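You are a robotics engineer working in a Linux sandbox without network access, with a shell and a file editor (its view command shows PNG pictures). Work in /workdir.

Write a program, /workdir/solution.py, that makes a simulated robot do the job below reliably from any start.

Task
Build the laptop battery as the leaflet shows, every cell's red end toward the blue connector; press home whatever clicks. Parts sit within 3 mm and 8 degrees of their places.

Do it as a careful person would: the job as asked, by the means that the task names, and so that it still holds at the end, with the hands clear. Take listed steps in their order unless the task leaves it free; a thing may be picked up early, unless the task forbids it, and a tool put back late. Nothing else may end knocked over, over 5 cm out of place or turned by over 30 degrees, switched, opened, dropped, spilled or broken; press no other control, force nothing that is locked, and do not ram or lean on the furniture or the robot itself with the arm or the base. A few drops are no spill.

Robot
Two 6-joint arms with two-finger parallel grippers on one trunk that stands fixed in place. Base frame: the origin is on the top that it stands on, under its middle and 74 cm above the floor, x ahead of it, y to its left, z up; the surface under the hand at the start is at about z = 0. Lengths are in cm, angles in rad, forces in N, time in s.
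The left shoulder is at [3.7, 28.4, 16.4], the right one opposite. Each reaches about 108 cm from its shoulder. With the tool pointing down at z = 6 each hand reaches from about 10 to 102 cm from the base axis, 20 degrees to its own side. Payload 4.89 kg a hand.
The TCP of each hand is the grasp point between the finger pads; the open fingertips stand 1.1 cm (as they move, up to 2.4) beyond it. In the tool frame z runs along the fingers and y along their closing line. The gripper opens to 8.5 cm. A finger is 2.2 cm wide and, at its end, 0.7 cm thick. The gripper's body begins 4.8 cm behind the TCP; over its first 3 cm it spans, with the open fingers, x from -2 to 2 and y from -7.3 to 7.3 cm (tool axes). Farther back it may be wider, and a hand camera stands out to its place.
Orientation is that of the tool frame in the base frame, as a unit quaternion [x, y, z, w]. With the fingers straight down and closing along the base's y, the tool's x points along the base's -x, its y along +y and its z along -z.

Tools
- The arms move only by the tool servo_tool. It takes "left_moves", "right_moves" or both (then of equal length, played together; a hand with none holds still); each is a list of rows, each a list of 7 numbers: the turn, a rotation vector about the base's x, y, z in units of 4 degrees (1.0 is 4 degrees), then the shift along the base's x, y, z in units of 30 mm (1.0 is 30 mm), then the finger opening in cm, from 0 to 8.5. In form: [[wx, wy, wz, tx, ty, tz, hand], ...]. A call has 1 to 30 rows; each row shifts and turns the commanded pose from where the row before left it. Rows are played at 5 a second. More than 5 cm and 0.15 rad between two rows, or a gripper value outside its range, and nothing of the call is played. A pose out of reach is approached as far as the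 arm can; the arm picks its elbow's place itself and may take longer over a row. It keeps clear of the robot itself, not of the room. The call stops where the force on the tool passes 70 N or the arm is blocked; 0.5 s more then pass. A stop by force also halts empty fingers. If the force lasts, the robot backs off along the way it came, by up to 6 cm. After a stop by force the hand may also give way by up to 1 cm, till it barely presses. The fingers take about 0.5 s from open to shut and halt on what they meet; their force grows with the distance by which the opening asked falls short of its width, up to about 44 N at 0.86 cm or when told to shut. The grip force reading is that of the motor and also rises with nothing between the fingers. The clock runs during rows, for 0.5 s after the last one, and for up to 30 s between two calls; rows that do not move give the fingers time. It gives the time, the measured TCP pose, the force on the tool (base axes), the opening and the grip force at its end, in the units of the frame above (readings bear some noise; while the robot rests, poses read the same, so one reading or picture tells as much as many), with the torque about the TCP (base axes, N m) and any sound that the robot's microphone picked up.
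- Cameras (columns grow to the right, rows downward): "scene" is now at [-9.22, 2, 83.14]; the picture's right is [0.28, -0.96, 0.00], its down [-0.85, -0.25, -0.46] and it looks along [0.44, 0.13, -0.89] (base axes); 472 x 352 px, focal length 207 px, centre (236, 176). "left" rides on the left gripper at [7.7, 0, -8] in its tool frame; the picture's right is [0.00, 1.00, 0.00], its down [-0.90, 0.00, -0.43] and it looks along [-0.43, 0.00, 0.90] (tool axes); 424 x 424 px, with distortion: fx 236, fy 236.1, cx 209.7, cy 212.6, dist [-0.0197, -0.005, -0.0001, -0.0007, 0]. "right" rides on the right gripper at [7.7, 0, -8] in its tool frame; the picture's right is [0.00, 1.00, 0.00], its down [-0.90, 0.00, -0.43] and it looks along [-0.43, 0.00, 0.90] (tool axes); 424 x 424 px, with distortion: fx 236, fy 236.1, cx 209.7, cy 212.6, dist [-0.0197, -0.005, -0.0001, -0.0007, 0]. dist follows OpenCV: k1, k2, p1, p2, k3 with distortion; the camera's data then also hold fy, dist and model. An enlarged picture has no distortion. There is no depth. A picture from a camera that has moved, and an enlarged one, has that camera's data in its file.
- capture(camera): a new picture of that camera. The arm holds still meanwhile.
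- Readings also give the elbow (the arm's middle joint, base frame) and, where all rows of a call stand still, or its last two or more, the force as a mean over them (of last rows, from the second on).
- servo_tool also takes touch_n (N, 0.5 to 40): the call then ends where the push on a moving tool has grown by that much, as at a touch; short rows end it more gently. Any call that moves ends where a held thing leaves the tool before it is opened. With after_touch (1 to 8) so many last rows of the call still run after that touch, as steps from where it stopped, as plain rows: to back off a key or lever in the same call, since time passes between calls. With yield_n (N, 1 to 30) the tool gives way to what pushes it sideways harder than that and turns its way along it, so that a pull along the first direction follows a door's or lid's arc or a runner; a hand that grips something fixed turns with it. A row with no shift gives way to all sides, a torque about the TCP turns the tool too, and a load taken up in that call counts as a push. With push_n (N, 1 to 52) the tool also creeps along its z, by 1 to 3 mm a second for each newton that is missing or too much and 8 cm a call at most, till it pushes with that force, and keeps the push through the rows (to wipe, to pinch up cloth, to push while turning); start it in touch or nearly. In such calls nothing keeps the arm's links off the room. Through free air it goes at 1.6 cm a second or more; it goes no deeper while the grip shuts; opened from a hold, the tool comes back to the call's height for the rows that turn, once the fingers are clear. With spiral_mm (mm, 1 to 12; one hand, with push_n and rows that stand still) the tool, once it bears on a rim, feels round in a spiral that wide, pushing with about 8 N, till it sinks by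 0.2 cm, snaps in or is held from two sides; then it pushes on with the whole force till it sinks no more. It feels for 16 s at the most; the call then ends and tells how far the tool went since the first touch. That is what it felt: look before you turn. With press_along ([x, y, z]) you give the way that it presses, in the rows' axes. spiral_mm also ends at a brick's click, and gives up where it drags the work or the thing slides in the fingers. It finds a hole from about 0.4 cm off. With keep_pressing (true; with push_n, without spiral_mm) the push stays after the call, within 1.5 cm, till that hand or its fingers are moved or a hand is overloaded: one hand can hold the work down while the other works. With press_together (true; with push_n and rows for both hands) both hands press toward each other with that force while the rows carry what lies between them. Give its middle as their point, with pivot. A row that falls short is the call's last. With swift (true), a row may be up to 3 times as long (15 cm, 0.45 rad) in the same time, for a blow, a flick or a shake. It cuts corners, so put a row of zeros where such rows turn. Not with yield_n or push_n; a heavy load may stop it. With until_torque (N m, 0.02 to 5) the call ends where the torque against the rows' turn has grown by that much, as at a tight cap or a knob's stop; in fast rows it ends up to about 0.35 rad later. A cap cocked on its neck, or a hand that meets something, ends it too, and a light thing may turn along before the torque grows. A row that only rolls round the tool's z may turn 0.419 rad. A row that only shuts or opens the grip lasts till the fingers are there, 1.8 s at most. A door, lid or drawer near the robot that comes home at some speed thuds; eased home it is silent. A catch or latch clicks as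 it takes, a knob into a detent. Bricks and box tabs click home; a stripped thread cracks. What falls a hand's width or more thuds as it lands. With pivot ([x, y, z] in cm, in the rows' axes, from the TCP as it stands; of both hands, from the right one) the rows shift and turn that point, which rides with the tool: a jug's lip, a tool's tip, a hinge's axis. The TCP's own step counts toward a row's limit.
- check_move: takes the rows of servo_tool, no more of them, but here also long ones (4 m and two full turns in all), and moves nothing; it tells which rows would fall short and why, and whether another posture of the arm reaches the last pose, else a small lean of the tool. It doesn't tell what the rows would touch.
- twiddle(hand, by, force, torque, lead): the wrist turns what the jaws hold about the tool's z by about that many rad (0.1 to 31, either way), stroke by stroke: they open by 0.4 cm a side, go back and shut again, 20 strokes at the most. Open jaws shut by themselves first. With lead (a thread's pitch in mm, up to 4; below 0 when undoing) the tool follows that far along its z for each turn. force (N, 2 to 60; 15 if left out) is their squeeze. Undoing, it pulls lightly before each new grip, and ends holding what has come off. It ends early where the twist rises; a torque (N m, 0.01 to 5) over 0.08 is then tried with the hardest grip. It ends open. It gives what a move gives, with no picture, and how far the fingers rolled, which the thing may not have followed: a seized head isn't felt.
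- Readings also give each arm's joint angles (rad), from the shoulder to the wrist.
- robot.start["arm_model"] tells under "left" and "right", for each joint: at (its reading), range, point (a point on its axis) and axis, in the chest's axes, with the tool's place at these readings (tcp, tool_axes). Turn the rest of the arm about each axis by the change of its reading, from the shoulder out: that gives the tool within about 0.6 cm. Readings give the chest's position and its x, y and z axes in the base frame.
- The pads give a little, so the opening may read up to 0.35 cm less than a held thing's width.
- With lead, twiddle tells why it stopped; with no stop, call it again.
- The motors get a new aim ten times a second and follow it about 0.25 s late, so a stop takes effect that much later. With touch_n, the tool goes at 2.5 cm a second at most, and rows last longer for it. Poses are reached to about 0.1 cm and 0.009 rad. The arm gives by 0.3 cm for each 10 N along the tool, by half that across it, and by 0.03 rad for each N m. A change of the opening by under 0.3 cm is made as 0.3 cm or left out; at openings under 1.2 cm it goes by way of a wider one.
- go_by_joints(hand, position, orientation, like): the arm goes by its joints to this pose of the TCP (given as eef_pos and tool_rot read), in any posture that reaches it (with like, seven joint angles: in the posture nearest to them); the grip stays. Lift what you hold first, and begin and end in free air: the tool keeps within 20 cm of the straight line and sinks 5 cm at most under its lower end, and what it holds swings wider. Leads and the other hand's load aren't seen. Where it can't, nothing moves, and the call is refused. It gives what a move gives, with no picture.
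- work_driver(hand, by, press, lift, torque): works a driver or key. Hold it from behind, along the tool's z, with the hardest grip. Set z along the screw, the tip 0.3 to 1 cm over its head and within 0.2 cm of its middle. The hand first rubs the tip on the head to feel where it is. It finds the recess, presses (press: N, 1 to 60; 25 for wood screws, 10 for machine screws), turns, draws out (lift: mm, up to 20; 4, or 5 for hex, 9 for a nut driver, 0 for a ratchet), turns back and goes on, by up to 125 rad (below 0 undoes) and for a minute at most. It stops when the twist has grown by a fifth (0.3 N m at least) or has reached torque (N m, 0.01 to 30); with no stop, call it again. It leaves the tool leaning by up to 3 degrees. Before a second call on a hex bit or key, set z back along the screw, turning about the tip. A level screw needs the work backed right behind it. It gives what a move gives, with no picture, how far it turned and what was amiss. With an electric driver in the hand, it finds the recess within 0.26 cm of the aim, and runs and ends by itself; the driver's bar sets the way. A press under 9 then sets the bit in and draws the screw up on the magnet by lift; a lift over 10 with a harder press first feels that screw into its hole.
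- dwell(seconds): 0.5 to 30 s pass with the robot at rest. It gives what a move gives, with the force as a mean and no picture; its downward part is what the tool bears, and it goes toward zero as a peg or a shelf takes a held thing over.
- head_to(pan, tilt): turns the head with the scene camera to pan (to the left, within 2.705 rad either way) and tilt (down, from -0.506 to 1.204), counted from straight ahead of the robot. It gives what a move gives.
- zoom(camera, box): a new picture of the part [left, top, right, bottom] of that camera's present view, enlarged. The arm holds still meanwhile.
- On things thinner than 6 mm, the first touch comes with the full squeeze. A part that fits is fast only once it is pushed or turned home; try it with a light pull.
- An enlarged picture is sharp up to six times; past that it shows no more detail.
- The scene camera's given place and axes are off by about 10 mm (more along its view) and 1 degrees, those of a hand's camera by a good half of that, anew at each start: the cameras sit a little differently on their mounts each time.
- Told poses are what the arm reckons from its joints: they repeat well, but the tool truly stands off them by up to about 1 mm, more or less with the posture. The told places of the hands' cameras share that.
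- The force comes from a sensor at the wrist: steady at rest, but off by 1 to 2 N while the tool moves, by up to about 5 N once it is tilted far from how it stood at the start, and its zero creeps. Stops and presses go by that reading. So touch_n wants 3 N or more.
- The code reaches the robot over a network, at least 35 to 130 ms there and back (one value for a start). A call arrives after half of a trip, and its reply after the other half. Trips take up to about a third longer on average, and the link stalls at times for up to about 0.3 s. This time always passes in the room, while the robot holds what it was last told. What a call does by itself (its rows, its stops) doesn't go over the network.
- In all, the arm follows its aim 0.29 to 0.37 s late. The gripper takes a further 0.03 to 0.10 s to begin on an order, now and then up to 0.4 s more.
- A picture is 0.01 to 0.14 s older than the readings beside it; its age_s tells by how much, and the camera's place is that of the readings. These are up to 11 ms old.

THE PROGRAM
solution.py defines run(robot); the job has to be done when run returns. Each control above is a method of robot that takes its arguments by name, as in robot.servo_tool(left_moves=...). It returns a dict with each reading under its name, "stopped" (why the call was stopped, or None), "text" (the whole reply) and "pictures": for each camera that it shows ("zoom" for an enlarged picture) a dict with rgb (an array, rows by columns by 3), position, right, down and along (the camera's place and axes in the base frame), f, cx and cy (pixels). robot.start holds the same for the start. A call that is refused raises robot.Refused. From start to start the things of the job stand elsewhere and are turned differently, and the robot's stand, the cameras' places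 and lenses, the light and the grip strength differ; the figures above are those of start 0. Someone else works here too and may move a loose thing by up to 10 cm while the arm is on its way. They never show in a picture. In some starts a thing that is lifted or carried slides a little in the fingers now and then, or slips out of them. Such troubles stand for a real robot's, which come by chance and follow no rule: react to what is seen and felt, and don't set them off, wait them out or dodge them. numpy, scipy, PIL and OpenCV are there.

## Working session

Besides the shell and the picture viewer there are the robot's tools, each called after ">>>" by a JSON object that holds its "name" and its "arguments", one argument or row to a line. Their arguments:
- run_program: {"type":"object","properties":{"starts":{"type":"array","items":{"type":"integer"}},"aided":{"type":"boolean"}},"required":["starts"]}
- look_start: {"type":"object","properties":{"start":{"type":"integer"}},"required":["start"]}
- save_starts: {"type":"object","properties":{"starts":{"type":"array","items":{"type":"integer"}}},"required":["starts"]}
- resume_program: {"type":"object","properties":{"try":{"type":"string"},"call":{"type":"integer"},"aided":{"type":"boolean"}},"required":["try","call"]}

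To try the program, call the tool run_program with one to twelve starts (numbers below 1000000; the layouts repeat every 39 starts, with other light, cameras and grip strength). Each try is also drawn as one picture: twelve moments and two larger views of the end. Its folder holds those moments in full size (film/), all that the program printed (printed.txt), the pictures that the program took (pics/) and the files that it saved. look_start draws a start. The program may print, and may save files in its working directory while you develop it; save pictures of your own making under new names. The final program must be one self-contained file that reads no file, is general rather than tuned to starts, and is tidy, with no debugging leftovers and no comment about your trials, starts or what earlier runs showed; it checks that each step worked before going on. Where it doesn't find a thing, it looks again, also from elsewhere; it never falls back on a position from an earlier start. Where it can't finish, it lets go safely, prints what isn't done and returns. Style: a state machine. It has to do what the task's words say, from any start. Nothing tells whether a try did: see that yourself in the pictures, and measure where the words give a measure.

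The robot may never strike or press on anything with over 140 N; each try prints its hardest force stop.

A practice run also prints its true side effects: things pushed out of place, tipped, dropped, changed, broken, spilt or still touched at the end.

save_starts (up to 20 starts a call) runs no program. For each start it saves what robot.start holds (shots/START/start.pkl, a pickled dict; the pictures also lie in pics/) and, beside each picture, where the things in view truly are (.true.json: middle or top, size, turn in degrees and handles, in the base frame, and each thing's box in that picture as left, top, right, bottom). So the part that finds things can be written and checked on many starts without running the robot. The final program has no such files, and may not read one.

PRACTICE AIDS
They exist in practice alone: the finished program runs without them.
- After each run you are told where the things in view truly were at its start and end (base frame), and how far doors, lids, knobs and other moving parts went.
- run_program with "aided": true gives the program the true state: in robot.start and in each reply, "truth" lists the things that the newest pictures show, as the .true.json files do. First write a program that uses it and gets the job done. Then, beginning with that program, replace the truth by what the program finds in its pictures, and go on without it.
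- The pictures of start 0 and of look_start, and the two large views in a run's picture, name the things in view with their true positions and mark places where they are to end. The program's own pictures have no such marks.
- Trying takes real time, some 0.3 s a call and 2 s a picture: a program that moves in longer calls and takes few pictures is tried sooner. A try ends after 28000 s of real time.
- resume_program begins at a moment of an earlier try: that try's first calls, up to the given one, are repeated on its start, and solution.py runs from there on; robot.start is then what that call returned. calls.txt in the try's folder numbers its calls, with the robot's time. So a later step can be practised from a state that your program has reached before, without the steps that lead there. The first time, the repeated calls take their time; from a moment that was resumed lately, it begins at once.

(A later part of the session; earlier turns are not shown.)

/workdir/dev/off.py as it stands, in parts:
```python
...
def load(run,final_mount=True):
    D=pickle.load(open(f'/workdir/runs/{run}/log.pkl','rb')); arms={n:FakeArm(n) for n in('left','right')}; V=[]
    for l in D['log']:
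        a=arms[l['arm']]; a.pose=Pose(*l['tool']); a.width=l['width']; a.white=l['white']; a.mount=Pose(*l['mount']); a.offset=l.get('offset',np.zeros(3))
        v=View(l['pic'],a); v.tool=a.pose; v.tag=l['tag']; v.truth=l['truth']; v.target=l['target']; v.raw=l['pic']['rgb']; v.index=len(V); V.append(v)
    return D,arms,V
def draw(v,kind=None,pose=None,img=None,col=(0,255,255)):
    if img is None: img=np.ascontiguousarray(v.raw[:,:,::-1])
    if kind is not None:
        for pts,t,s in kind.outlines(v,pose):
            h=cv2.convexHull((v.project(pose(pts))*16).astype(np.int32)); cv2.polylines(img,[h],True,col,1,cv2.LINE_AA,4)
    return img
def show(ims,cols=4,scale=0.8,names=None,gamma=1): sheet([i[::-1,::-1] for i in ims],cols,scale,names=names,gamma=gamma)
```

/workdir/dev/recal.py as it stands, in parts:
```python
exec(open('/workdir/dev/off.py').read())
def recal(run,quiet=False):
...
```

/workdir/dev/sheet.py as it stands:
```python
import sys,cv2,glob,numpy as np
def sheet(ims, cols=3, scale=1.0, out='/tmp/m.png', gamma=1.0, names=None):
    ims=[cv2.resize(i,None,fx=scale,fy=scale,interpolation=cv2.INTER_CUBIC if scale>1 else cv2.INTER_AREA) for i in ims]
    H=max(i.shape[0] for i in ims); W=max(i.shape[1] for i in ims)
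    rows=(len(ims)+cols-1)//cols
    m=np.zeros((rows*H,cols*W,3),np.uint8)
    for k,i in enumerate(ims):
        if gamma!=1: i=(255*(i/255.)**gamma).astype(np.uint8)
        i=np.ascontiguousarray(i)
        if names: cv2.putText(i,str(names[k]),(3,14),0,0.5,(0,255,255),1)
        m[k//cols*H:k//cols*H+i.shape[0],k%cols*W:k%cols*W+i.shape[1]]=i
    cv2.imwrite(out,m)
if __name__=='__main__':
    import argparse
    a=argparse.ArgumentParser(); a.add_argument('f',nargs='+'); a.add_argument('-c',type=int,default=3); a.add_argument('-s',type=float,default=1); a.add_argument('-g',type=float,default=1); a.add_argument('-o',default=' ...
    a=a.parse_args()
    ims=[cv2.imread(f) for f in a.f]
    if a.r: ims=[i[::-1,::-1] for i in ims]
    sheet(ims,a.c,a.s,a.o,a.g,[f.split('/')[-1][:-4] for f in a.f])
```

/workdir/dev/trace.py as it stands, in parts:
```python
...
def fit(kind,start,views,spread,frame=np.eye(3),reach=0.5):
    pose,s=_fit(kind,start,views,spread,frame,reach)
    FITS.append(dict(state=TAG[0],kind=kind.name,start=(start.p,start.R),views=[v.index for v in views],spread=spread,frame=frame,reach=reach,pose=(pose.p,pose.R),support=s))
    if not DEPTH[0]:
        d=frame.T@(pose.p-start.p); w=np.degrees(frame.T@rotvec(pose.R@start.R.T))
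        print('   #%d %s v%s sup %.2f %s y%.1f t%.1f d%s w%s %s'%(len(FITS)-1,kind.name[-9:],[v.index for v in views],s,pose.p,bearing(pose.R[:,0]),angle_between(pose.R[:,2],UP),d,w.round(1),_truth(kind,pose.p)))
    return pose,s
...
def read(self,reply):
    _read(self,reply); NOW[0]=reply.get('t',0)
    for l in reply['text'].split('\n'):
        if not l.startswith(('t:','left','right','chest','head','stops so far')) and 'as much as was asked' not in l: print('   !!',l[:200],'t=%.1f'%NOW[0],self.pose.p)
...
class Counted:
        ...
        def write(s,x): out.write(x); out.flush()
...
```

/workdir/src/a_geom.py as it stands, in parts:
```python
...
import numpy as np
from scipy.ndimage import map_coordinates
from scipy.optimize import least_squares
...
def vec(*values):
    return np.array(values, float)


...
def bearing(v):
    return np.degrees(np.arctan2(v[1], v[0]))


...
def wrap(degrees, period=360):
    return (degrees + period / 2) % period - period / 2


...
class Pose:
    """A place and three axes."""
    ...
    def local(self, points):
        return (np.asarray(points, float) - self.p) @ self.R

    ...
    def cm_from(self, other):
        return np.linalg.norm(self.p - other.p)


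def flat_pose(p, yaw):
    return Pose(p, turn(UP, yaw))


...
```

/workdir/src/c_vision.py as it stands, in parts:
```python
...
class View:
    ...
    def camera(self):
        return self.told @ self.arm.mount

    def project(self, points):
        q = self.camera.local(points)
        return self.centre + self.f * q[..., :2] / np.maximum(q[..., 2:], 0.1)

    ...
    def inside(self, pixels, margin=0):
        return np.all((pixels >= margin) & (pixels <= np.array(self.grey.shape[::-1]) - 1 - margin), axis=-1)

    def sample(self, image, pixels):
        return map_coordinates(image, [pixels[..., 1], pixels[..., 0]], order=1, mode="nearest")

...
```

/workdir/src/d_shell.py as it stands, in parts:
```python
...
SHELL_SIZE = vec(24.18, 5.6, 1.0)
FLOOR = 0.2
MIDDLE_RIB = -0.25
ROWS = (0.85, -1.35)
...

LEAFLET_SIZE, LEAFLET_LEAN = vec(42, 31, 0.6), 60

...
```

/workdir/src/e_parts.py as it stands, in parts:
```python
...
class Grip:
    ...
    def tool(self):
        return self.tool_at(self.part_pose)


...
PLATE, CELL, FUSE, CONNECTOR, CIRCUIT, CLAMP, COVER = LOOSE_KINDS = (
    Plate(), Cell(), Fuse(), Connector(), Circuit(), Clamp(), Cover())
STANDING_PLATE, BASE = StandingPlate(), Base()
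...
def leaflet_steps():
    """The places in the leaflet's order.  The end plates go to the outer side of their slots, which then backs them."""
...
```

View /tmp/m.png

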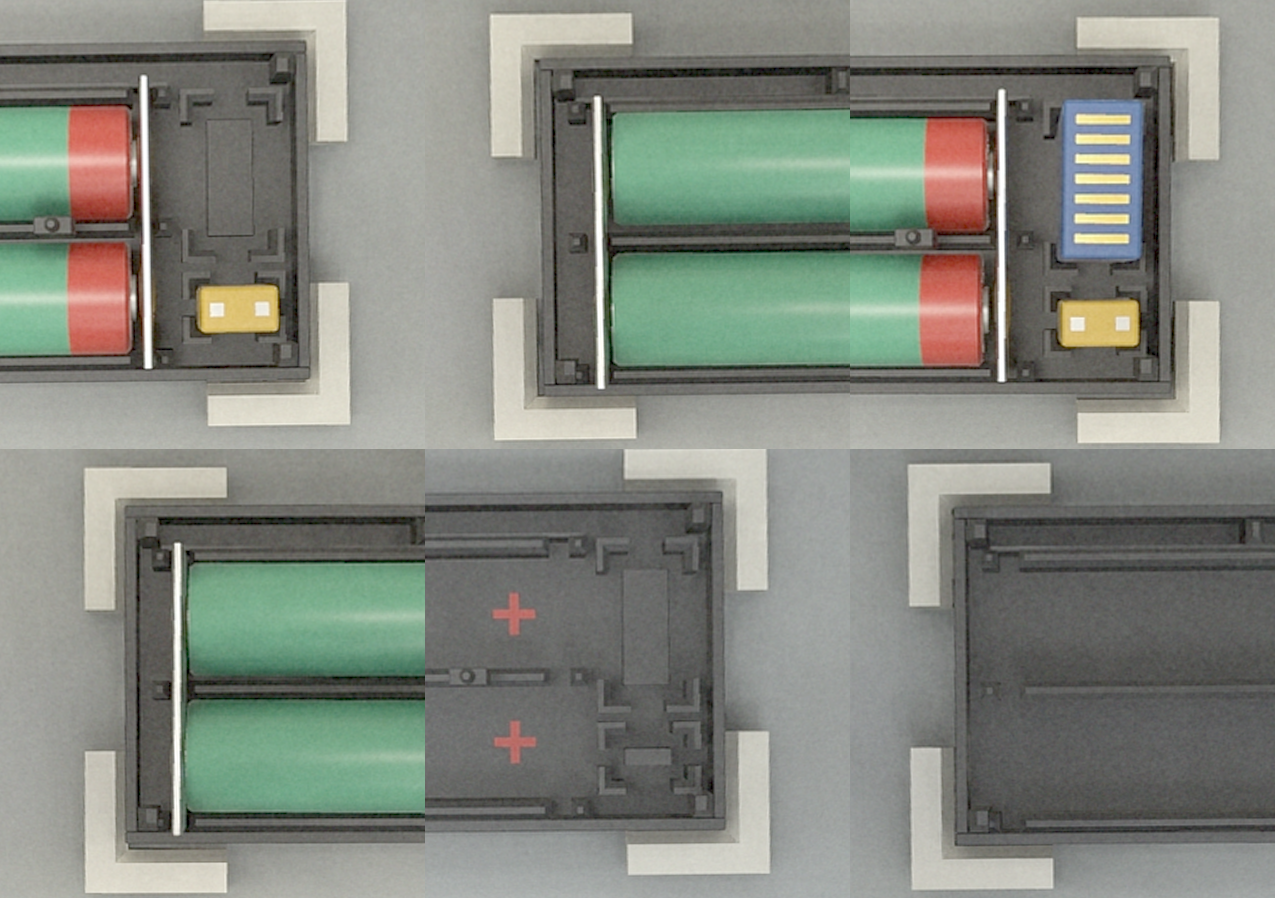

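```bash
cd /workdir && cat > /tmp/t5.py <<'EOF'
exec(open('/workdir/dev/off.py').read())
W,H=640,200
def plot(curves,xs,title):
    im=np.full((H,W,3),255,np.uint8)
    for x in (-0.2,0): cv2.line(im,(int((x-xs[0])/(xs[-1]-xs[0])*W),0),(int((x-xs[0])/(xs[-1]-xs[0])*W),H),(200,200,200))
    for c,col in zip(curves,((255,0,0),(0,0,255),(0,150,0),(0,0,0),(200,0,200),(0,160,200))):
        pts=np.column_stack([(xs-xs[0])/(xs[-1]-xs[0])*W,H-(c+3.6)/3.6*H]).astype(np.int32); cv2.polylines(im,[pts],False,col,1,cv2.LINE_AA)
    cv2.putText(im,title,(3,14),0,0.5,(0,0,0),1); return im
ims=[]; xs=np.arange(-0.9,0.9,0.01)
for spec in sys.argv[1:]:
    run,i=spec.split(':'); D,arms,V=load(run); f=D['fits'][int(i)]
    S=Pose(*f['pose']); cur=[]
    for j in f['views']:
        v=V[j]; e=np.sign(S.local(v.target)[0])
        a,t=np.meshgrid(xs,np.linspace(-0.9,0.9,30)); cur.append(np.log(v.sample(v.grey,v.project(S(np.dstack([e*(12.09+a),t,0*a+1]))))).mean(0))
        for s in (1,-1):
            a,t=np.meshgrid(xs,np.linspace(6.5,10,50)); cur.append(np.log(v.sample(v.grey,v.project(S(np.dstack([e*t,s*(2.8+a),0*a+1]))))).mean(0))
    ims.append(plot(cur,xs,spec))
sheet(ims,2,1.0)
EOF
python3 /tmp/t5.py 019_start5:209 019_start5:334 019_start0:12 019_start5:310 019_start0:47 019_start5:290
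```

```text
(no output)
```

View /tmp/m.png

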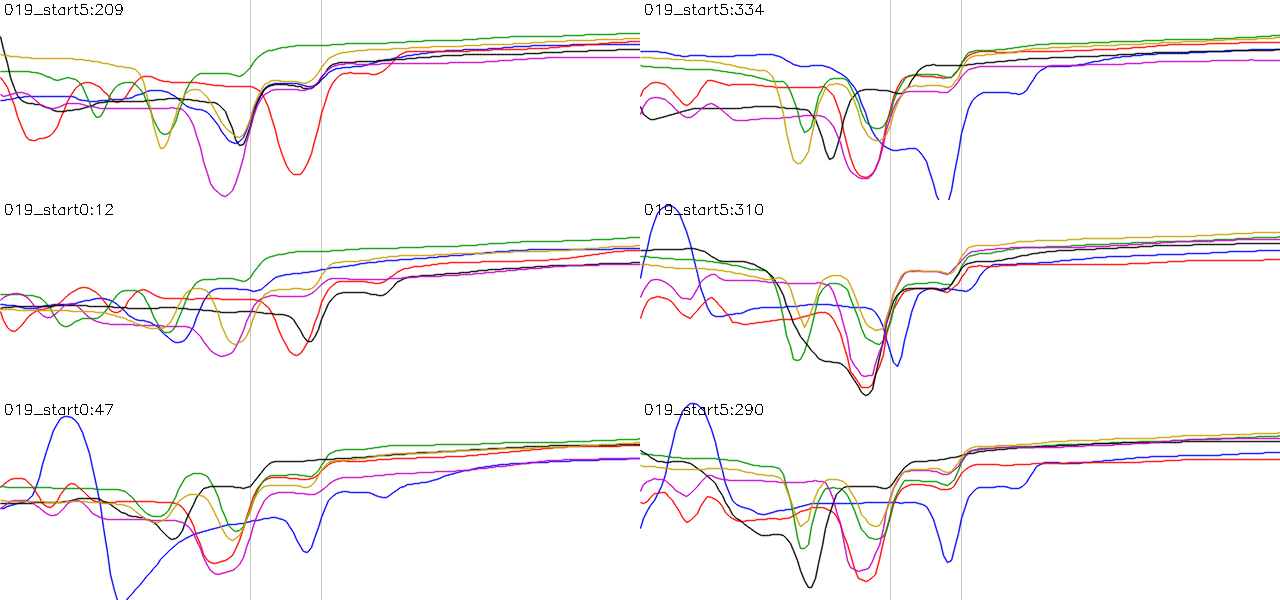

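```bash
cd /workdir && python3 - <<'EOF'
s=open('src/d_shell.py').read()
s=s.replace("FLOOR = 0.2\n","FLOOR = WALL = 0.2\n")
s=s.replace('''LEAFLET_SIZE, LEAFLET_LEAN''','''RIM_SHIFTS = np.arange(-70, 71) / 100


def rim_merits(view, shell, ends, outward):
    """How well a stretch of the shell's rim shows at each of RIM_SHIFTS along outward: as two steps up, and then no more."""
    margin = round(100 * WALL)
    across = np.arange(-70 - margin, 71 + margin) / 100
    pixels = view.project(shell(np.linspace(*ends, 40)[:, None] + across[:, None] * outward))
    shown = np.all(view.inside(pixels) & (view.sample(view.blind, pixels) < 0.5) | (np.abs(across) > 0.3), axis=1)
    if shown.sum() < 10:
        return np.zeros(len(RIM_SHIFTS))
    shades = np.log(view.sample(view.grey, pixels[shown]) + 0.02)
    steps = np.clip(gaussian_filter1d(np.median(shades, axis=0), 2, order=1) * 100, -4, 4)
    inner, outer, beyond = steps[:-2 * margin], steps[margin:-margin], steps[2 * margin:]
    return np.maximum(0, np.sqrt(np.maximum(inner, 0) * np.maximum(outer, 0)) - np.abs(beyond))


def measure_shell(views, shell):
    """The shell's pose from its rim in a view from above each of its ends; None if too little of the rim shows."""
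    length, width, top = SHELL_SIZE * (0.5, 0.5, 1)
    views = sorted(views, key=lambda view: shell.local(view.camera.p)[0])
    for _ in range(2):
        pairs = [[rim_merits(view, shell, [(end * length, v, top) for v in (-1, 1)], end * X) for end, view in zip((-1, 1), views)]]
        pairs += [[rim_merits(view, shell, [(end * u, side * width, top) for u in (6.5, 10)], side * Y) for side in (-1, 1)]
                  for end, view in zip((-1, 1), views)]
        merits = [gaussian_filter1d(low[::-1] + high, 3) for low, high in pairs]
        if min(merit.max() for merit in merits) < 0.3:
            return None
        along, left, right = (RIM_SHIFTS[np.argmax(merit)] for merit in merits)
        shell = shell @ flat_pose((along, (left + right) / 2, 0), np.degrees((right - left) / 16.5))
    return shell


LEAFLET_SIZE, LEAFLET_LEAN''',1)
open('src/d_shell.py','w').write(s)
s=open('src/a_geom.py').read()
s=s.replace("from scipy.ndimage import map_coordinates","from scipy.ndimage import gaussian_filter1d, map_coordinates")
open('src/a_geom.py','w').write(s)
EOF
cat > /tmp/t6.py <<'EOF'
exec(open('/workdir/dev/off.py').read())
rng=np.random.default_rng(0)
for run in sys.argv[1:]:
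    D,arms,V=load(run); print(run); out=[]
    for i,f in enumerate(D['fits']):
        if f['kind']!='lower shell': continue
        vs=[V[j] for j in f['views']]
        T=[t for v in vs for t in v.truth if 'lower battery' in t['name']]
        S0=Pose(*f['start']); S=measure_shell(vs,S0); old=Pose(*f['pose'])
        if S is None: print('  ',i,'None',T[0]['centre'] if T else ''); continue
        S2=measure_shell(vs,S0@flat_pose((*rng.uniform(-.3,.3,2),0),rng.uniform(-1,1)))
        pairs=[]
        for e,v in zip((-1,1),sorted(vs,key=lambda v:S.local(v.camera.p)[0])):
            for ends,o in (([(e*12.09,x,1) for x in(-1,1)],e*X),([(e*u,2.8,1) for u in(6.5,10)],Y),([(e*u,-2.8,1) for u in(6.5,10)],-Y)):
                m=rim_merits(v,S,ends,o); pairs.append('%+.2f/%.1f'%(RIM_SHIFTS[m.argmax()],m.max()))
        t=np.array(T[0]['centre'][:2]) if T else np.nan
        print('  ',i,vs[0].arm.name[0],'new',S.p[:2]-t,'%.2f'%bearing(S.R[:,0]),'old',old.p[:2]-t,'%.2f'%bearing(old.R[:,0]),'again %.2f'%(S2.cm_from(S) if S2 else 9),' '.join(pairs))
EOF
python3 /tmp/t6.py 019_start5 019_start0 019_start17
```

```text
019_start5
   13 r new [-0.03  0.01] -90.21 old [-0.22 -0.17] -90.21 again 0.01 -0.01/3.7 -0.01/3.9 +0.02/3.7 +0.04/3.1 +0.01/3.9 +0.01/4.0
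   32 r new [-0.03  0.02] -90.14 old [-0.03 -0.15] -90.16 again 0.00 +0.00/3.8 -0.02/3.6 -0.01/3.8 +0.02/3.0 +0.01/4.0 -0.01/4.0
   52 r new [-0.03 -0.02] -90.23 old [-0.03 -0.2 ] -90.25 again 0.00 +0.01/3.6 -0.01/3.9 -0.02/4.0 +0.02/3.0 -0.02/3.7 -0.02/3.8
   72 r new [-0.05  0.03] -90.07 old [-0.06 -0.14] -89.00 again 0.00 +0.04/3.7 +0.02/3.9 +0.03/4.0 +0.01/2.9 -0.01/3.9 -0.01/3.9
   92 r new [-0.02  0.03] -89.97 old [-0.06 -0.14] -88.96 again 0.01 +0.03/3.9 +0.02/3.9 -0.02/3.7 +0.01/3.0 -0.02/3.8 +0.02/3.7
   137 l new [-0.01  0.03] -90.04 old [-0.    0.01] -90.01 again 0.01 -0.52/2.3 +0.01/3.8 -0.02/4.0 +0.03/3.5 +0.02/3.7 -0.03/3.7
   144 l new [0.   0.04] -89.98 old [-0.05  0.07] -90.44 again 0.00 -0.55/2.7 -0.01/3.7 +0.01/3.7 +0.02/3.8 -0.01/3.9 +0.01/3.7
   151 l new [-0.    0.01] -89.85 old [-0.08  0.02] -90.51 again 0.01 -0.50/2.3 -0.02/3.9 +0.01/4.0 +0.01/4.0 +0.00/3.8 -0.03/3.7
   158 l new [-0.    0.03] -90.03 old [-0.18  0.08] -90.04 again 0.01 -0.54/2.5 +0.02/3.7 +0.00/4.0 +0.03/3.6 -0.01/4.0 -0.03/3.4
   167 l new [0.01 0.04] -89.97 old [-0.05  0.11] -90.45 again 0.01 -0.55/2.6 +0.00/3.6 +0.02/3.6 -0.01/3.7 +0.00/3.9 +0.01/3.6
   174 r new [-0.02  0.02] -90.10 old [-0.1   0.01] -89.43 again 0.01 +0.02/3.6 +0.02/3.9 +0.02/3.7 +0.03/3.2 -0.01/3.6 -0.02/3.7
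   209 r new [-0.06  0.02] -89.95 old [-0.15  0.01] -90.64 again 0.00 -0.01/3.6 +0.03/4.0 -0.01/3.9 +0.03/3.4 +0.03/3.9 +0.02/3.8
   250 r new [-0.03  0.02] -89.95 old [-0.12 -0.15] -90.74 again 0.00 +0.04/3.4 -0.01/4.0 +0.02/3.8 +0.06/3.2 +0.02/3.8 +0.00/4.0
   266 r new [-0.02  0.01] -90.05 old [-0.12 -0.17] -90.73 again 0.01 +0.00/3.6 +0.02/3.8 +0.01/3.8 +0.06/3.0 +0.03/3.9 -0.02/3.9
   290 r new [-0.02  0.02] -89.96 old [-0.02 -0.17] -89.95 again 0.01 +0.03/3.5 +0.01/3.8 -0.01/3.9 +0.04/3.4 +0.02/4.0 -0.02/3.4
   307 r new [-0.05 -0.01] -90.09 old [-0.04 -0.17] -90.07 again 0.00 +0.03/3.6 +0.02/3.7 -0.03/3.6 +0.01/3.0 -0.01/4.0 -0.03/3.3
   310 r new [-0.08 -0.01] -90.00 old [-0.08 -0.04] -90.00 again 0.01 +0.00/3.4 +0.02/4.0 +0.00/3.8 +0.04/3.2 -0.02/3.9 +0.02/4.0
   326 r new [-0.04  0.03] -90.11 old [-0.03 -0.02] -90.09 again 0.00 +0.03/3.4 +0.03/3.9 -0.03/3.7 +0.05/3.1 +0.00/4.0 +0.01/3.7
   334 r new [-0.01  0.06] -90.12 old [-0.01  0.21] -90.16 again 0.00 +0.02/3.5 +0.00/3.9 +0.01/3.6 +0.02/2.9 +0.00/3.9 +0.02/3.5
   350 r new [0.01 0.02] -90.29 old [0.02 0.19] -90.29 again 0.00 +0.04/3.6 +0.02/3.9 +0.00/3.8 +0.05/3.1 +0.03/3.9 +0.00/4.0
   358 r new [0.01 0.04] -90.32 old [0.02 0.21] -90.33 again 0.01 +0.01/3.5 +0.02/3.9 +0.02/3.8 +0.00/2.7 +0.01/4.0 +0.02/3.5
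019_start0
   12 r new [-0.07  0.02] -89.86 old [-0.16 -0.16] -90.55 again 0.01 +0.01/3.2 +0.00/3.7 +0.02/3.8 +0.01/3.4 +0.01/3.8 +0.00/3.9
   29 r new [-0.04  0.03] -89.96 old [-0.04 -0.14] -89.97 again 0.00 +0.02/3.7 -0.01/3.7 +0.02/3.8 +0.05/3.4 -0.01/3.8 -0.03/3.6
   47 l new [-0.09 -0.03] -89.76 old [-0.09 -0.22] -89.81 again 0.01 +0.02/2.9 +0.02/3.8 +0.02/3.8 -0.01/3.7 +0.01/3.6 +0.03/3.7
   67 r new [-0.07  0.08] -90.02 old [-0.07 -0.12] -89.98 again 0.01 -0.02/3.4 +0.00/3.7 +0.03/3.6 +0.06/3.2 +0.00/3.6 +0.02/3.5
   87 r new [-0.08  0.04] -89.94 old [-0.07 -0.13] -89.95 again 0.00 +0.04/3.8 -0.01/3.8 +0.02/3.7 +0.03/3.1 +0.02/3.6 +0.02/3.7
019_start17
   20 l new [-0. -0.] -89.99 old [-0.   -0.19] -90.02 again 0.00 +0.04/2.5 +0.01/4.0 +0.02/3.7 +0.03/3.6 +0.01/3.9 +0.02/3.6
   27 l new [ 0.   -0.01] -89.98 old [ 0.  -0.2] -90.01 again 0.00 +0.03/2.6 +0.02/3.9 +0.02/3.6 +0.03/3.6 -0.01/3.9 +0.02/3.8
   35 l new [ 0.01 -0.03] -89.97 old [ 0.01 -0.16] -89.99 again 0.00 +0.08/2.4 -0.01/3.9 +0.02/3.8 +0.01/3.6 +0.01/3.8 +0.01/3.8
   43 l new [-0.01  0.  ] -89.96 old [-0.01 -0.18] -89.97 again 0.01 +0.04/2.7 +0.02/3.9 +0.01/3.8 +0.04/3.7 -0.01/3.9 +0.02/3.8
   52 l new [-0. -0.] -90.00 old [-0.09 -0.18] -90.67 again 0.00 +0.04/2.6 +0.02/3.9 -0.03/3.5 -0.01/3.6 +0.02/3.8 +0.01/3.8
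   59 l new [0.   0.01] -90.04 old [ 0.01 -0.16] -90.05 again 0.00 +0.05/2.5 +0.02/4.0 +0.01/3.6 +0.00/3.7 -0.02/3.9 -0.03/3.4
   65 r new [-0.01  0.02] -89.98 old [-0.01 -0.17] -89.98 again 0.01 +0.00/3.8 +0.01/3.8 -0.02/3.8 +0.04/2.4 +0.01/3.9 +0.02/3.8
   119 r new [ 0.02 -0.01] -89.85 old [ 0.03 -0.19] -89.86 again 0.01 +0.03/3.9 +0.02/4.0 +0.01/3.4 +0.01/2.5 +0.00/4.0 +0.01/3.7
   157 r new [0.03 0.03] -89.76 old [ 0.04 -0.16] -89.74 again 0.00 +0.02/3.7 +0.02/3.9 +0.01/3.7 +0.00/2.7 +0.00/4.0 +0.02/3.8
   172 r new [0.02 0.02] -89.78 old [ 0.03 -0.17] -89.81 again 0.00 +0.03/3.8 +0.01/4.0 +0.01/3.7 +0.04/2.8 +0.01/3.9 -0.02/3.9
   190 r new [-0.04  0.01] -90.02 old [-0.03 -0.18] -90.03 again 0.00 +0.03/3.7 -0.02/4.0 +0.02/3.3 +0.04/2.8 +0.01/3.9 +0.01/3.8
   198 r new [-0.04  0.01] -90.10 old [-0.03 -0.17] -90.12 again 0.00 -0.01/3.8 +0.00/3.9 +0.01/3.8 +0.05/2.8 +0.01/4.0 +0.01/3.8
   214 r new [-0.08  0.04] -89.94 old [-0.07 -0.15] -89.96 again 0.00 +0.00/3.8 +0.02/3.9 -0.01/3.8 +0.02/2.9 -0.01/4.0 +0.02/3.7
   231 r new [-0.01  0.02] -90.09 old [-0.   -0.08] -90.10 again 0.00 -0.01/3.7 +0.02/4.0 +0.02/3.3 +0.00/2.8 +0.02/3.9 -0.04/3.3
   239 r new [-0.01  0.01] -90.14 old [-0.    0.18] -90.14 again 0.01 -0.02/3.6 -0.01/3.9 +0.02/3.7 +0.04/2.9 +0.02/3.9 +0.01/3.8
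```

```bash
cd /workdir && python3 - <<'EOF'
s=open('src/d_shell.py').read()
s=s.replace("merits = [gaussian_filter1d(low[::-1] + high, 3) for low, high in pairs]","merits = [gaussian_filter1d(low[::-1] + high, 3) * (1 - RIM_SHIFTS ** 2) for low, high in pairs]")
open('src/d_shell.py','w').write(s)
EOF
cat > /tmp/t7.py <<'EOF'
exec(open('/workdir/dev/off.py').read())
import collections
R=collections.defaultdict(list)
KEY={'cell':'green battery','upper shell':'upper battery','lower shell':'lower battery'}
for run in sys.argv[1:]:
    D,arms,V=load(run)
    for i,f in enumerate(D['fits']):
        if f['kind']!='lower shell': continue
        vs=[V[j] for j in f['views']]
        if len(vs)!=2: continue
        S=measure_shell(vs,Pose(*f['start']))
        if S is None: continue
        for k,pl in enumerate(leaflet_steps()):
            if pl.kind not in (FUSE,CONNECTOR,CLAMP,PLATE): continue
            seat=S@pl.seat
            v=min(vs,key=lambda v:np.linalg.norm((v.camera.p-seat.p)[:2]))
            if not v.inside(v.project(seat.p),25): continue
            T=[t for t in v.truth if pl.kind.name in t['name'] and np.linalg.norm(np.array(t['centre'])-seat.p)<0.5 and t['tilt']<3]
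            if not T: continue
            pose,s=fit(pl.kind,seat,[v],vec(.3,.3,.001,.01,.01,4),S.R,0.4)
            if s>0.6: R[k,run].append(np.r_[seat.local(pose.p)[:2],wrap(bearing(pose.R[:,0])-bearing(S.R[:,0]))])
for k in sorted(R): a=np.array(R[k]); print(k,leaflet_steps()[k[0]].kind.name,len(a),np.median(a,0),a.std(0))
EOF
python3 /tmp/t7.py 019_start5 019_start17 018_start0 018_start5 018_start12 018_start17
```

```text
(0, '018_start0') contact plate 3 [-0.05  0.04 -0.02] [0.06 0.   0.02]
(0, '018_start12') contact plate 5 [0.14 0.04 0.02] [0.04 0.01 0.1 ]
(0, '018_start17') contact plate 12 [ 0.11 -0.    0.08] [0.04 0.01 0.42]
(0, '018_start5') contact plate 13 [ 0.06  0.05 -0.04] [0.01 0.03 0.17]
(0, '019_start5') contact plate 20 [0.2  0.22 0.02] [0.04 0.14 0.2 ]
(1, '018_start0') contact plate 5 [-0.01  0.05  1.66] [0.06 0.   1.07]
(1, '018_start12') contact plate 9 [-0.   -0.    1.87] [0.04 0.08 1.  ]
(1, '018_start17') contact plate 10 [-0.02  0.01 -0.25] [0.03 0.01 0.67]
(1, '018_start5') contact plate 12 [-0.    0.03 -0.11] [0.02 0.04 0.12]
(3, '018_start0') contact plate 6 [-0.15 -0.04 -1.28] [0.1  0.   0.47]
(3, '018_start12') contact plate 11 [-0.13  0.04 -0.24] [0.04 0.01 0.14]
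(3, '018_start17') contact plate 4 [-0.18  0.04  0.06] [0.01 0.01 0.06]
(3, '018_start5') contact plate 9 [-0.22  0.05  0.04] [0.02 0.   0.06]
(3, '019_start5') contact plate 17 [-0.14  0.04  0.05] [0.03 0.07 0.5 ]
(10, '018_start0') thermal fuse 3 [-0.01 -0.    2.44] [0.05 0.   0.23]
(10, '018_start12') thermal fuse 3 [ 0.03 -0.02 -0.2 ] [0.05 0.01 0.86]
(10, '018_start17') thermal fuse 7 [0.04 0.   0.27] [0.07 0.   0.25]
(10, '018_start5') thermal fuse 4 [ 0.02 -0.    0.1 ] [0.01 0.01 0.31]
(10, '019_start17') thermal fuse 8 [0.03 0.   1.08] [0.01 0.01 0.13]
(10, '019_start5') thermal fuse 10 [ 0.04 -0.01  0.66] [0.02 0.01 0.37]
(11, '018_start0') connector 4 [0.02 0.03 0.31] [0.12 0.   0.06]
(11, '018_start12') connector 2 [0.07 0.03 0.49] [0.06 0.   0.1 ]
(11, '018_start17') connector 6 [ 0.04  0.04 -0.5 ] [0.01 0.01 0.23]
(11, '018_start5') connector 1 [0.03 0.03 0.23] [0. 0. 0.]
(11, '019_start17') connector 7 [ 0.03  0.04 -0.16] [0.01 0.01 0.34]
(11, '019_start5') connector 9 [ 0.06  0.03 -0.3 ] [0.01 0.   0.13]
(13, '018_start12') cell clamp 1 [-0.09 -0.    0.94] [0. 0. 0.]
(13, '018_start17') cell clamp 5 [-0.05  0.   -0.27] [0.01 0.   0.03]
(13, '018_start5') cell clamp 1 [-0.08  0.   -0.83] [0. 0. 0.]
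(13, '019_start17') cell clamp 5 [-0.06  0.01 -0.  ] [0.   0.   0.06]
(13, '019_start5') cell clamp 5 [-0.06  0.01  2.07] [0.01 0.   0.11]
(15, '018_start12') cell clamp 1 [-0.07 -0.01  0.68] [0. 0. 0.]
(15, '019_start17') cell clamp 2 [-0.07  0.    0.04] [0.   0.   0.03]
(15, '019_start5') cell clamp 2 [-0.05  0.    0.45] [0.   0.   0.02]
```

```bash
cd /workdir && sed -n 13,150p runs/019_start12/trace.txt | cut -c1-190 | grep -v "take w\|plan \|^\[pick\|^\[insert\|^\[press"
```

```text
[examine] t=64 call=70 contact plate [-11.32  -0.25]
   #13 wer shell v[25, 26] sup 0.52 [34.64 10.35  1.02] y-89.8 t0.0 d[-0.2  -0.17  0.  ] w[-0.  -0.   0.2] T[34.8, 10.5, 2.2] y-90 t0
   recognise act plate v[27, 28, 29] #28 sup 0.71 [28.39 -7.01  1.96] y89.9 t0.0 R2[-0. -0.  1.] T[28.3, -7.0, 1.9] y-90 t0
   #29 act plate v[30] sup 0.83 [28.37 -6.98  1.96] y90.1 t0.0 d[-0.02  0.03 -0.  ] w[-0.  -0.   0.1] T[28.3, -7.0, 1.9] y-90 t0
   #30 act plate v[31] sup 0.65 [34.32 21.55  4.4 ] y90.4 t1.6 d[0.09 0.   0.07] w[-0.   1.4  0. ] T[34.3, 21.6, 4.4] y-90 t0
   #31 act plate v[31] sup 0.65 [34.32 21.64  4.26] y90.4 t2.9 d[-0.    0.    0.21] w[-0.   2.7  0. ] T[34.3, 21.6, 4.4] y-90 t0
   HOLD act plate truth-expected (tool axes) [0.03 0.01 0.04] tilt 0; taken [-0.01 -0.02 -0.03]
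   feel (4,) touch left [-0.05  0.01  1.08] F [0.5 0.1 1.4] w 4.56  in shell [-0.01 -0.05  0.82]
   feel (4,) touch left [0.05 0.01 1.09] F [0.8 0.  1.2] w 4.56  in shell [-0.01 -0.07  0.83]
   feel (4,) touch left [0.01 0.06 0.32] F [ 0.2 -0.2  1. ] w 4.56  in shell [-0.06  0.13  0.06]
   heights [] snapped False
[check] t=127 call=115 
   #32 wer shell v[32, 33] sup 0.48 [34.72 10.35  1.02] y-90.5 t0.0 d[ 0.07 -0.01  0.  ] w[-0.  -0.  -0.7] T[34.8, 10.5, 2.2] y-90 t0
   #33 act plate v[34] sup 0.92 [34.49 21.69  2.12] y90.2 t0.0 d[ 0.02  0.07 -0.  ] w[0.  0.  0.6] T[34.5, 21.6, 2.1] y-90 t0
[examine] t=135 call=124 contact plate [-4.32 -0.25]
   recognise act plate v[35, 36, 37] #48 sup 0.70 [ 28.38 -10.83   1.95] y90.0 t0.0 R2[-0. -0.  1.] T[28.3, -10.8, 1.9] y-90 t0
   #49 act plate v[38] sup 0.85 [ 28.39 -10.79   1.95] y90.1 t0.1 d[0.01 0.03 0.  ] w[-0.1 -0.   0.1] T[28.3, -10.8, 1.9] y-90 t0
   #50 act plate v[39] sup 0.79 [34.55 14.77  4.49] y89.7 t1.0 d[-0.02  0.01 -0.01] w[ 0.   0.8 -0. ] T[34.5, 14.7, 4.5] y-91 t0
   #51 act plate v[39] sup 0.76 [34.54 14.75  4.51] y89.7 t1.0 d[ 0.    0.01 -0.03] w[ 0.   0.8 -0.1] T[34.5, 14.7, 4.5] y-91 t0
   HOLD act plate truth-expected (tool axes) [ 0.08  0.03 -0.  ] tilt 0; taken [ 0.02 -0.02  0.02]
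   feel (4,) touch left [-0.02  0.09  0.23] F [ 0.6 -0.5  1.1] w 4.56  in shell [-0.09 -0.03 -0.03]
   heights [] snapped False
[check] t=178 call=152 
   #52 wer shell v[40, 41] sup 0.52 [34.72 10.29  1.02] y-90.6 t0.0 d[ 0.01 -0.06  0.  ] w[ 0.  -0.  -0.1] T[34.8, 10.4, 2.2] y-90 t0
   #53 act plate v[42] sup 0.98 [34.5  14.77  2.12] y89.7 t0.0 d[ 0.17  0.02 -0.  ] w[0.  0.  0.2] T[34.5, 14.7, 2.1] y-91 t0
[examine] t=186 call=161 contact plate [ 2.54 -0.25]
   recognise act plate v[43, 44, 45] #68 sup 0.66 [ 28.38 -14.62   1.95] y90.0 t0.0 R2[ 0. -0.  1.] T[28.3, -14.6, 1.9] y-90 t0
   #69 act plate v[46] sup 0.84 [ 28.36 -14.58   1.95] y90.0 t0.0 d[-0.02  0.04 -0.  ] w[-0.   0.   0.1] T[28.3, -14.6, 1.9] y-90 t0
   #70 act plate v[47] sup 0.70 [34.5   7.7   4.58] y89.3 t0.7 d[0.03 0.   0.01] w[0.  0.7 0. ] T[34.5, 7.7, 4.5] y-91 t0
   #71 act plate v[47] sup 0.67 [34.5   7.71  4.56] y89.3 t1.0 d[ 0.01 -0.    0.03] w[0. 1. 0.] T[34.5, 7.7, 4.5] y-91 t0
   HOLD act plate truth-expected (tool axes) [ 0.06 -0.02  0.08] tilt 0; taken [ 0.03 -0.02 -0.01]
   feel (4,) touch left [0.07 0.12 1.03] F [0.8 0.3 0. ] w 4.56  in shell [-0.12  0.08  0.77]
   feel (4,) touch left [ 0.02 -0.07  1.18] F [1.  0.1 1. ] w 4.56  in shell [ 0.06 -0.09  0.92]
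   feel (4,) touch left [-0.04  0.1   1.08] F [1.4 0.3 1.3] w 4.56  in shell [-0.1   0.07  0.82]
   feel (4,) touch left [ 0.   -0.02  1.08] F [1.5 0.5 1.2] w 4.56  in shell [-0.1   0.01  0.82]
   feel (4,) touch left [ 0.01 -0.08  1.17] F [ 0.5 -0.4  1. ] w 4.56  in shell [0.21 0.02 0.91]
   feel (4,) touch left [ 0.01 -0.03  1.07] F [0.8 0.5 1.3] w 4.56  in shell [-0.09 -0.12  0.81]
   feel (4,) touch left [-0.05  0.04  0.25] F [1.3 0.2 0.8] w 4.56  in shell [-0.16  0.07 -0.01]
   heights [] snapped False
[check] t=256 call=207 
   #72 wer shell v[48, 49] sup 0.51 [34.73 10.27  1.02] y-90.5 t0.0 d[ 0.01 -0.02  0.  ] w[-0.  0.  0.] T[34.8, 10.4, 2.2] y-90 t0
   #73 act plate v[50] sup 0.98 [34.55  7.86  2.12] y89.4 t0.0 d[ 0.13 -0.1  -0.  ] w[ 0.   0.  -0.1] T[34.5, 7.8, 2.1] y-91 t0
[examine] t=263 call=216 contact plate [ 9.54 -0.25]
   recognise act plate v[51, 52, 53] #88 sup 0.63 [ 28.37 -18.46   1.95] y90.1 t0.0 R2[-0.  0.  1.] T[28.3, -18.4, 1.9] y-90 t0
   #89 act plate v[54] sup 0.88 [ 28.39 -18.4    1.95] y90.0 t0.1 d[0.02 0.07 0.  ] w[-0.1  0.  -0.1] T[28.3, -18.4, 1.9] y-90 t0
   #90 act plate v[55] sup 0.77 [34.33  0.67  4.52] y89.6 t0.8 d[ 0.01 -0.   -0.  ] w[-0.   0.7  0. ] T[34.3, 0.6, 4.5] y-91 t0
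   #91 act plate v[55] sup 0.77 [34.33  0.68  4.51] y89.6 t0.9 d[ 0.01 -0.    0.01] w[-0.   0.9  0. ] T[34.3, 0.6, 4.5] y-91 t0
   HOLD act plate truth-expected (tool axes) [0.11 0.04 0.03] tilt 0; taken [0.02 0.01 0.01]
   feel (4,) touch left [-0.07 -0.12  1.08] F [1.3 0.1 0.5] w 4.56  in shell [ 0.12 -0.07  0.82]
   feel (4,) touch left [0.05 0.02 1.19] F [1.  0.3 1.1] w 4.56  in shell [-0.02 -0.07  0.93]
   feel (4,) touch left [0.   0.01 1.17] F [ 0.4 -0.2  1.8] w 4.56  in shell [-0.01  0.14  0.91]
   feel (4,) touch left [ 0.   -0.01  1.17] F [ 1.4 -0.1  1.3] w 4.56  in shell [-0.11 -0.    0.91]
   feel (4,) touch left [ 0.01 -0.01  1.02] F [0.6 0.  0.2] w 4.56  in shell [0.13 0.02 0.76]
   feel (4,) touch left [-0.03  0.09  1.17] F [1.1 0.  0.8] w 4.56  in shell [-0.19 -0.15  0.91]
   feel (4,) touch left [ 0.04 -0.01  1.17] F [1.  0.  0.8] w 4.56  in shell [-0.11  0.15  0.91]
   feel (4,) touch left [-0.    0.01  1.08] F [1.2 0.4 1.2] w 4.56  in shell [ 0.11 -0.11  0.82]
   feel (4,) touch left [-0.04 -0.11  1.05] F [0.7 0.2 0.7] w 4.56  in shell [0.23 0.07 0.79]
   feel (4,) touch left [-0.03  0.08  1.17] F [1.  0.  0.7] w 4.56  in shell [-0.09 -0.01  0.91]
   feel (4,) touch left [ 0.02 -0.07  1.04] F [ 1.2 -0.3  0.3] w 4.56  in shell [0.09 0.01 0.78]
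   feel (4,) touch left [-0.03  0.02  1.17] F [ 0.7 -0.1  1.2] w 4.56  in shell [-0.02 -0.27  0.91]
   feel (4,) touch left [0.09 0.04 1.16] F [ 1.  -0.2  0.7] w 4.56  in shell [-0.04  0.33  0.9 ]
   feel (4,) touch left [-0.07  0.05  1.16] F [0.9 0.3 0.8] w 4.56  in shell [-0.05 -0.18  0.9 ]
   feel (4,) touch left [ 0.01 -0.08  1.06] F [ 0.2 -0.9  1.9] w 4.56  in shell [ 0.08 -0.12  0.8 ]
   feel (4,) touch left [0.05 0.02 1.18] F [ 0.5 -0.1  0.9] w 4.56  in shell [-0.03  0.17  0.92]
   feel (4,) touch left [-0.03 -0.02  1.06] F [ 0.9 -0.6  0.7] w 4.56  in shell [0.04 0.1  0.8 ]
   feel (4,) touch left [0.   0.02 1.15] F [0.8 0.2 0.8] w 4.56  in shell [-0.15 -0.    0.89]
   feel (4,) touch left [0.05 0.05 1.17] F [ 1.  -0.5  0.3] w 4.56  in shell [-0.16  0.04  0.91]
   feel (4,) touch left [-0.07 -0.06  1.06] F [0.9 0.1 0.9] w 4.56  in shell [ 0.17 -0.07  0.8 ]
   feel (4,) touch left [ 0.06 -0.03  1.06] F [ 0.6 -0.3  0.7] w 4.56  in shell [0.16 0.06 0.8 ]
   feel (4,) touch left [-0.08  0.03  1.17] F [1.4 0.3 1.1] w 4.56  in shell [-0.26 -0.07  0.91]
   feel (4,) touch left [0.03 0.01 1.05] F [0.5 0.2 0.7] w 4.56  in shell [0.23 0.03 0.79]
   feel (4,) touch left [-0.   -0.02  1.05] F [ 0.8 -0.4  1.4] w 4.56  in shell [0.14 0.12 0.79]
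   heights [] snapped False
[check] t=403 call=311 
   #92 wer shell v[56, 57] sup 0.46 [34.75 10.38  1.02] y-90.6 t0.0 d[0.02 0.11 0.  ] w[-0. -0. -0.] T[34.8, 10.5, 2.2] y-90 t0
   #93 act plate v[58] sup 0.47 [34.65  0.52  2.12] y89.7 t0.0 d[-0.31 -0.25  0.  ] w[-0.  -0.   0.3] T[34.5, 1.3, 2.2] y180 t90
[inspect] t=412 call=322 
   standing act plate v[59] #102 sup 0.70 [34.56 21.7   2.09] y-90.3 t1.7 R2[0.03 0.   1.  ] T[34.5, 21.7, 2.1] y-90 t0
[inspect] t=415 call=325 
   standing act plate v[60] #111 sup 0.82 [34.56 14.86  2.14] y-90.4 t0.4 R2[-0.01 -0.    1.  ] T[34.5, 14.8, 2.1] y-90 t0
[inspect] t=416 call=328 
   standing act plate v[61] #120 sup 0.82 [34.53  7.99  2.17] y-90.6 t0.4 R2[-0.   -0.01  1.  ] T[34.5, 7.9, 2.1] y-91 t0
[inspect] t=418 call=331 
   standing act plate v[62] #129 sup 0.40 [34.4   0.56  2.12] y-90.4 t1.9 R2[0.03 0.   1.  ] T[34.5, 1.3, 2.2] y180 t90
[examine] t=420 call=334 cell [-7.75  0.85]
   recognise cell v[63, 64] #132 sup 0.91 [44.22 28.53  1.92] y96.5 t0.0 R2[ 0. -0.  1.] T[44.2, 28.5, 1.9] y96 t0
   #133 cell v[63, 64] sup 0.81 [38.46 31.66  1.99] y107.7 t3.3 d[ 0.02  0.13 -0.02] w[ 1.4  3.7 -0.7] T[38.5, 31.6, 2.0] y108 t39
   #134 cell v[65] sup 0.71 [44.2  28.51  1.92] y96.5 t0.0 d[-0.02 -0.01  0.  ] w[-0.  0.  0.] T[44.2, 28.5, 1.9] y96 t0
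   #135 cell v[66] sup 0.61 [35.65 18.09  5.36] y-90.8 t0.4 d[-0.    0.01 -0.01] w[ 0.  -0.3 -0.2] T[35.6, 18.1, 5.3] y-91 t0
   #136 cell v[66] sup 0.62 [35.65 18.11  5.4 ] y-90.8 t0.2 d[ 0.02  0.01 -0.06] w[ 0.   0.2 -0.1] T[35.6, 18.1, 5.3] y-91 t0
   HOLD cell truth-expected (tool axes) [ 0.03 -0.04  0.1 ] tilt 0; taken [0.02 0.   0.05]
   feel (4,) free left [ 0.03 -0.02 -0.04] F [ 0.2 -0.6 -0.4] w 1.79  in shell [0.03 0.02 0.36]
   feel (5,) touch left [-0.02 -0.03  0.64] F [0.3 0.1 1.2] w 0.0 
   heights [-0.06] snapped False
[check] t=466 call=364 
[examine] t=466 call=364 cell [-0.89  0.85]
   #137 wer shell v[67, 68] sup 0.55 [34.75 10.3   1.02] y-90.7 t0.0 d[ 0.01 -0.08  0.  ] w[ 0.  -0.  -0.1] T[34.8, 10.4, 2.2] y-90 t0
   recognise cell v[69, 70] #141 sup 0.85 [29.85 31.22  1.96] y-87.8 t0.0 R2[0. 0. 1.] T[29.8, 31.2, 1.9] y-88 t0
   #142 cell v[71] sup 0.74 [29.83 31.26  1.96] y-87.9 t0.0 d[-0.02  0.05 -0.  ] w[ 0.  0. -0.] T[29.8, 31.2, 1.9] y-88 t0
   #143 cell v[72] sup 0.67 [35.68 11.18  5.46] y-90.5 t0.5 d[-0.05 -0.01 -0.04] w[ 0.  -0.3  0.1] T[35.6, 11.2, 5.4] y-90 t3
   #144 cell v[72] sup 0.68 [35.69 11.24  5.6 ] y-90.5 t1.4 d[ 0.01 -0.01 -0.18] w[0.  1.6 0.1] T[35.6, 11.2, 5.4] y-90 t3
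   HOLD cell truth-expected (tool axes) [-0.06 -0.08  0.08] tilt 3; taken [-0.03  0.01  0.06]
   feel (4,) free left [ 0.06  0.08 -0.04] F [-0.1 -0.4 -0.4] w 1.79  in shell [-0.07  0.06  0.26]
   feel (5,) touch left [0.11 0.05 0.65] F [ 0.1 -0.4  0.9] w 0.0 
   heights [-0.05] snapped False
[check] t=513 call=399 
[examine] t=513 call=399 cell [5.97 0.85]
   #145 wer shell v[73, 74] sup 0.57 [34.84 10.29  1.02] y-89.9 t0.0 d[ 0.09 -0.01  0.  ] w[ 0.  -0.   0.8] T[34.8, 10.4, 2.2] y-90 t0
```

```bash
cd /workdir && cat > /tmp/v.py <<'EOF'
exec(open('/workdir/dev/off.py').read())
ims=[];names=[];cache={}
args=sys.argv[1:]; scale=float(args.pop(0)); cols=int(args.pop(0))
for spec in args:
    run,idx=spec.split(':')
    if run not in cache: cache[run]=load(run)
    D,arms,V=cache[run]
    for i in idx.split(','):
        if i[0]=='#':
            f=D['fits'][int(i[1:])]; K={k.name:k for k in (*LOOSE_KINDS,BASE)}[f['kind']]
            for j in f['views']: ims.append(draw(V[j],K,Pose(*f['pose']))); names.append('%s v%d'%(i,j))
        else: ims.append(draw(V[int(i)])); names.append(i); v=V[int(i)]; print(i,v.tag,v.tool.p,v.tool.R[:,2],v.target)
show(ims,cols=cols,scale=scale,names=names,gamma=0.7)
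EOF
python3 /tmp/v.py 0.75 4 019_start0:63,64,65,66,83,84 019_start17:20,21,25,26,32,33
```

```text
63 check [35.84  2.75 12.75] [-0.05  0.   -1.  ] [29.48  2.73  2.19]
64 examine [35.46  3.16 13.1 ] [ 0.  0. -1.] [29.74  3.18  2.19]
65 examine [31.    6.64  9.36] [ 0.02  0.05 -1.  ] [29.74  3.18  2.19]
66 examine [26.97  5.54  9.34] [-0.04  0.03 -1.  ] [29.74  3.18  2.19]
83 search [47.45 49.54 23.11] [ 0.03 -0.   -1.  ] [43.65 49.55  1.09]
84 search [ 7.64 62.4  51.19] [-0.   -0.28 -0.96] [ 7.65 49.48  1.09]
20 take_stock [30.73 -1.42 28.02] [ 0.14  0.   -0.99] [ 26.75 -17.49   2.04]
21 take_stock [ 35.93 -29.41  41.99] [-0.14  0.   -0.99] [32.78 -4.5   1.04]
25 search [27.47  5.57 22.96] [ 0.03  0.   -1.  ] [23.79  5.52  1.04]
26 search [47.51  5.52 23.01] [ 0.03  0.   -1.  ] [43.79  5.48  1.04]
32 search [47.58 27.46 22.98] [ 0.04 -0.   -1.  ] [43.83 27.48  1.04]
33 search [ 7.86 25.99 23.28] [ 0.    0.28 -0.96] [ 7.83 27.54  1.04]
```

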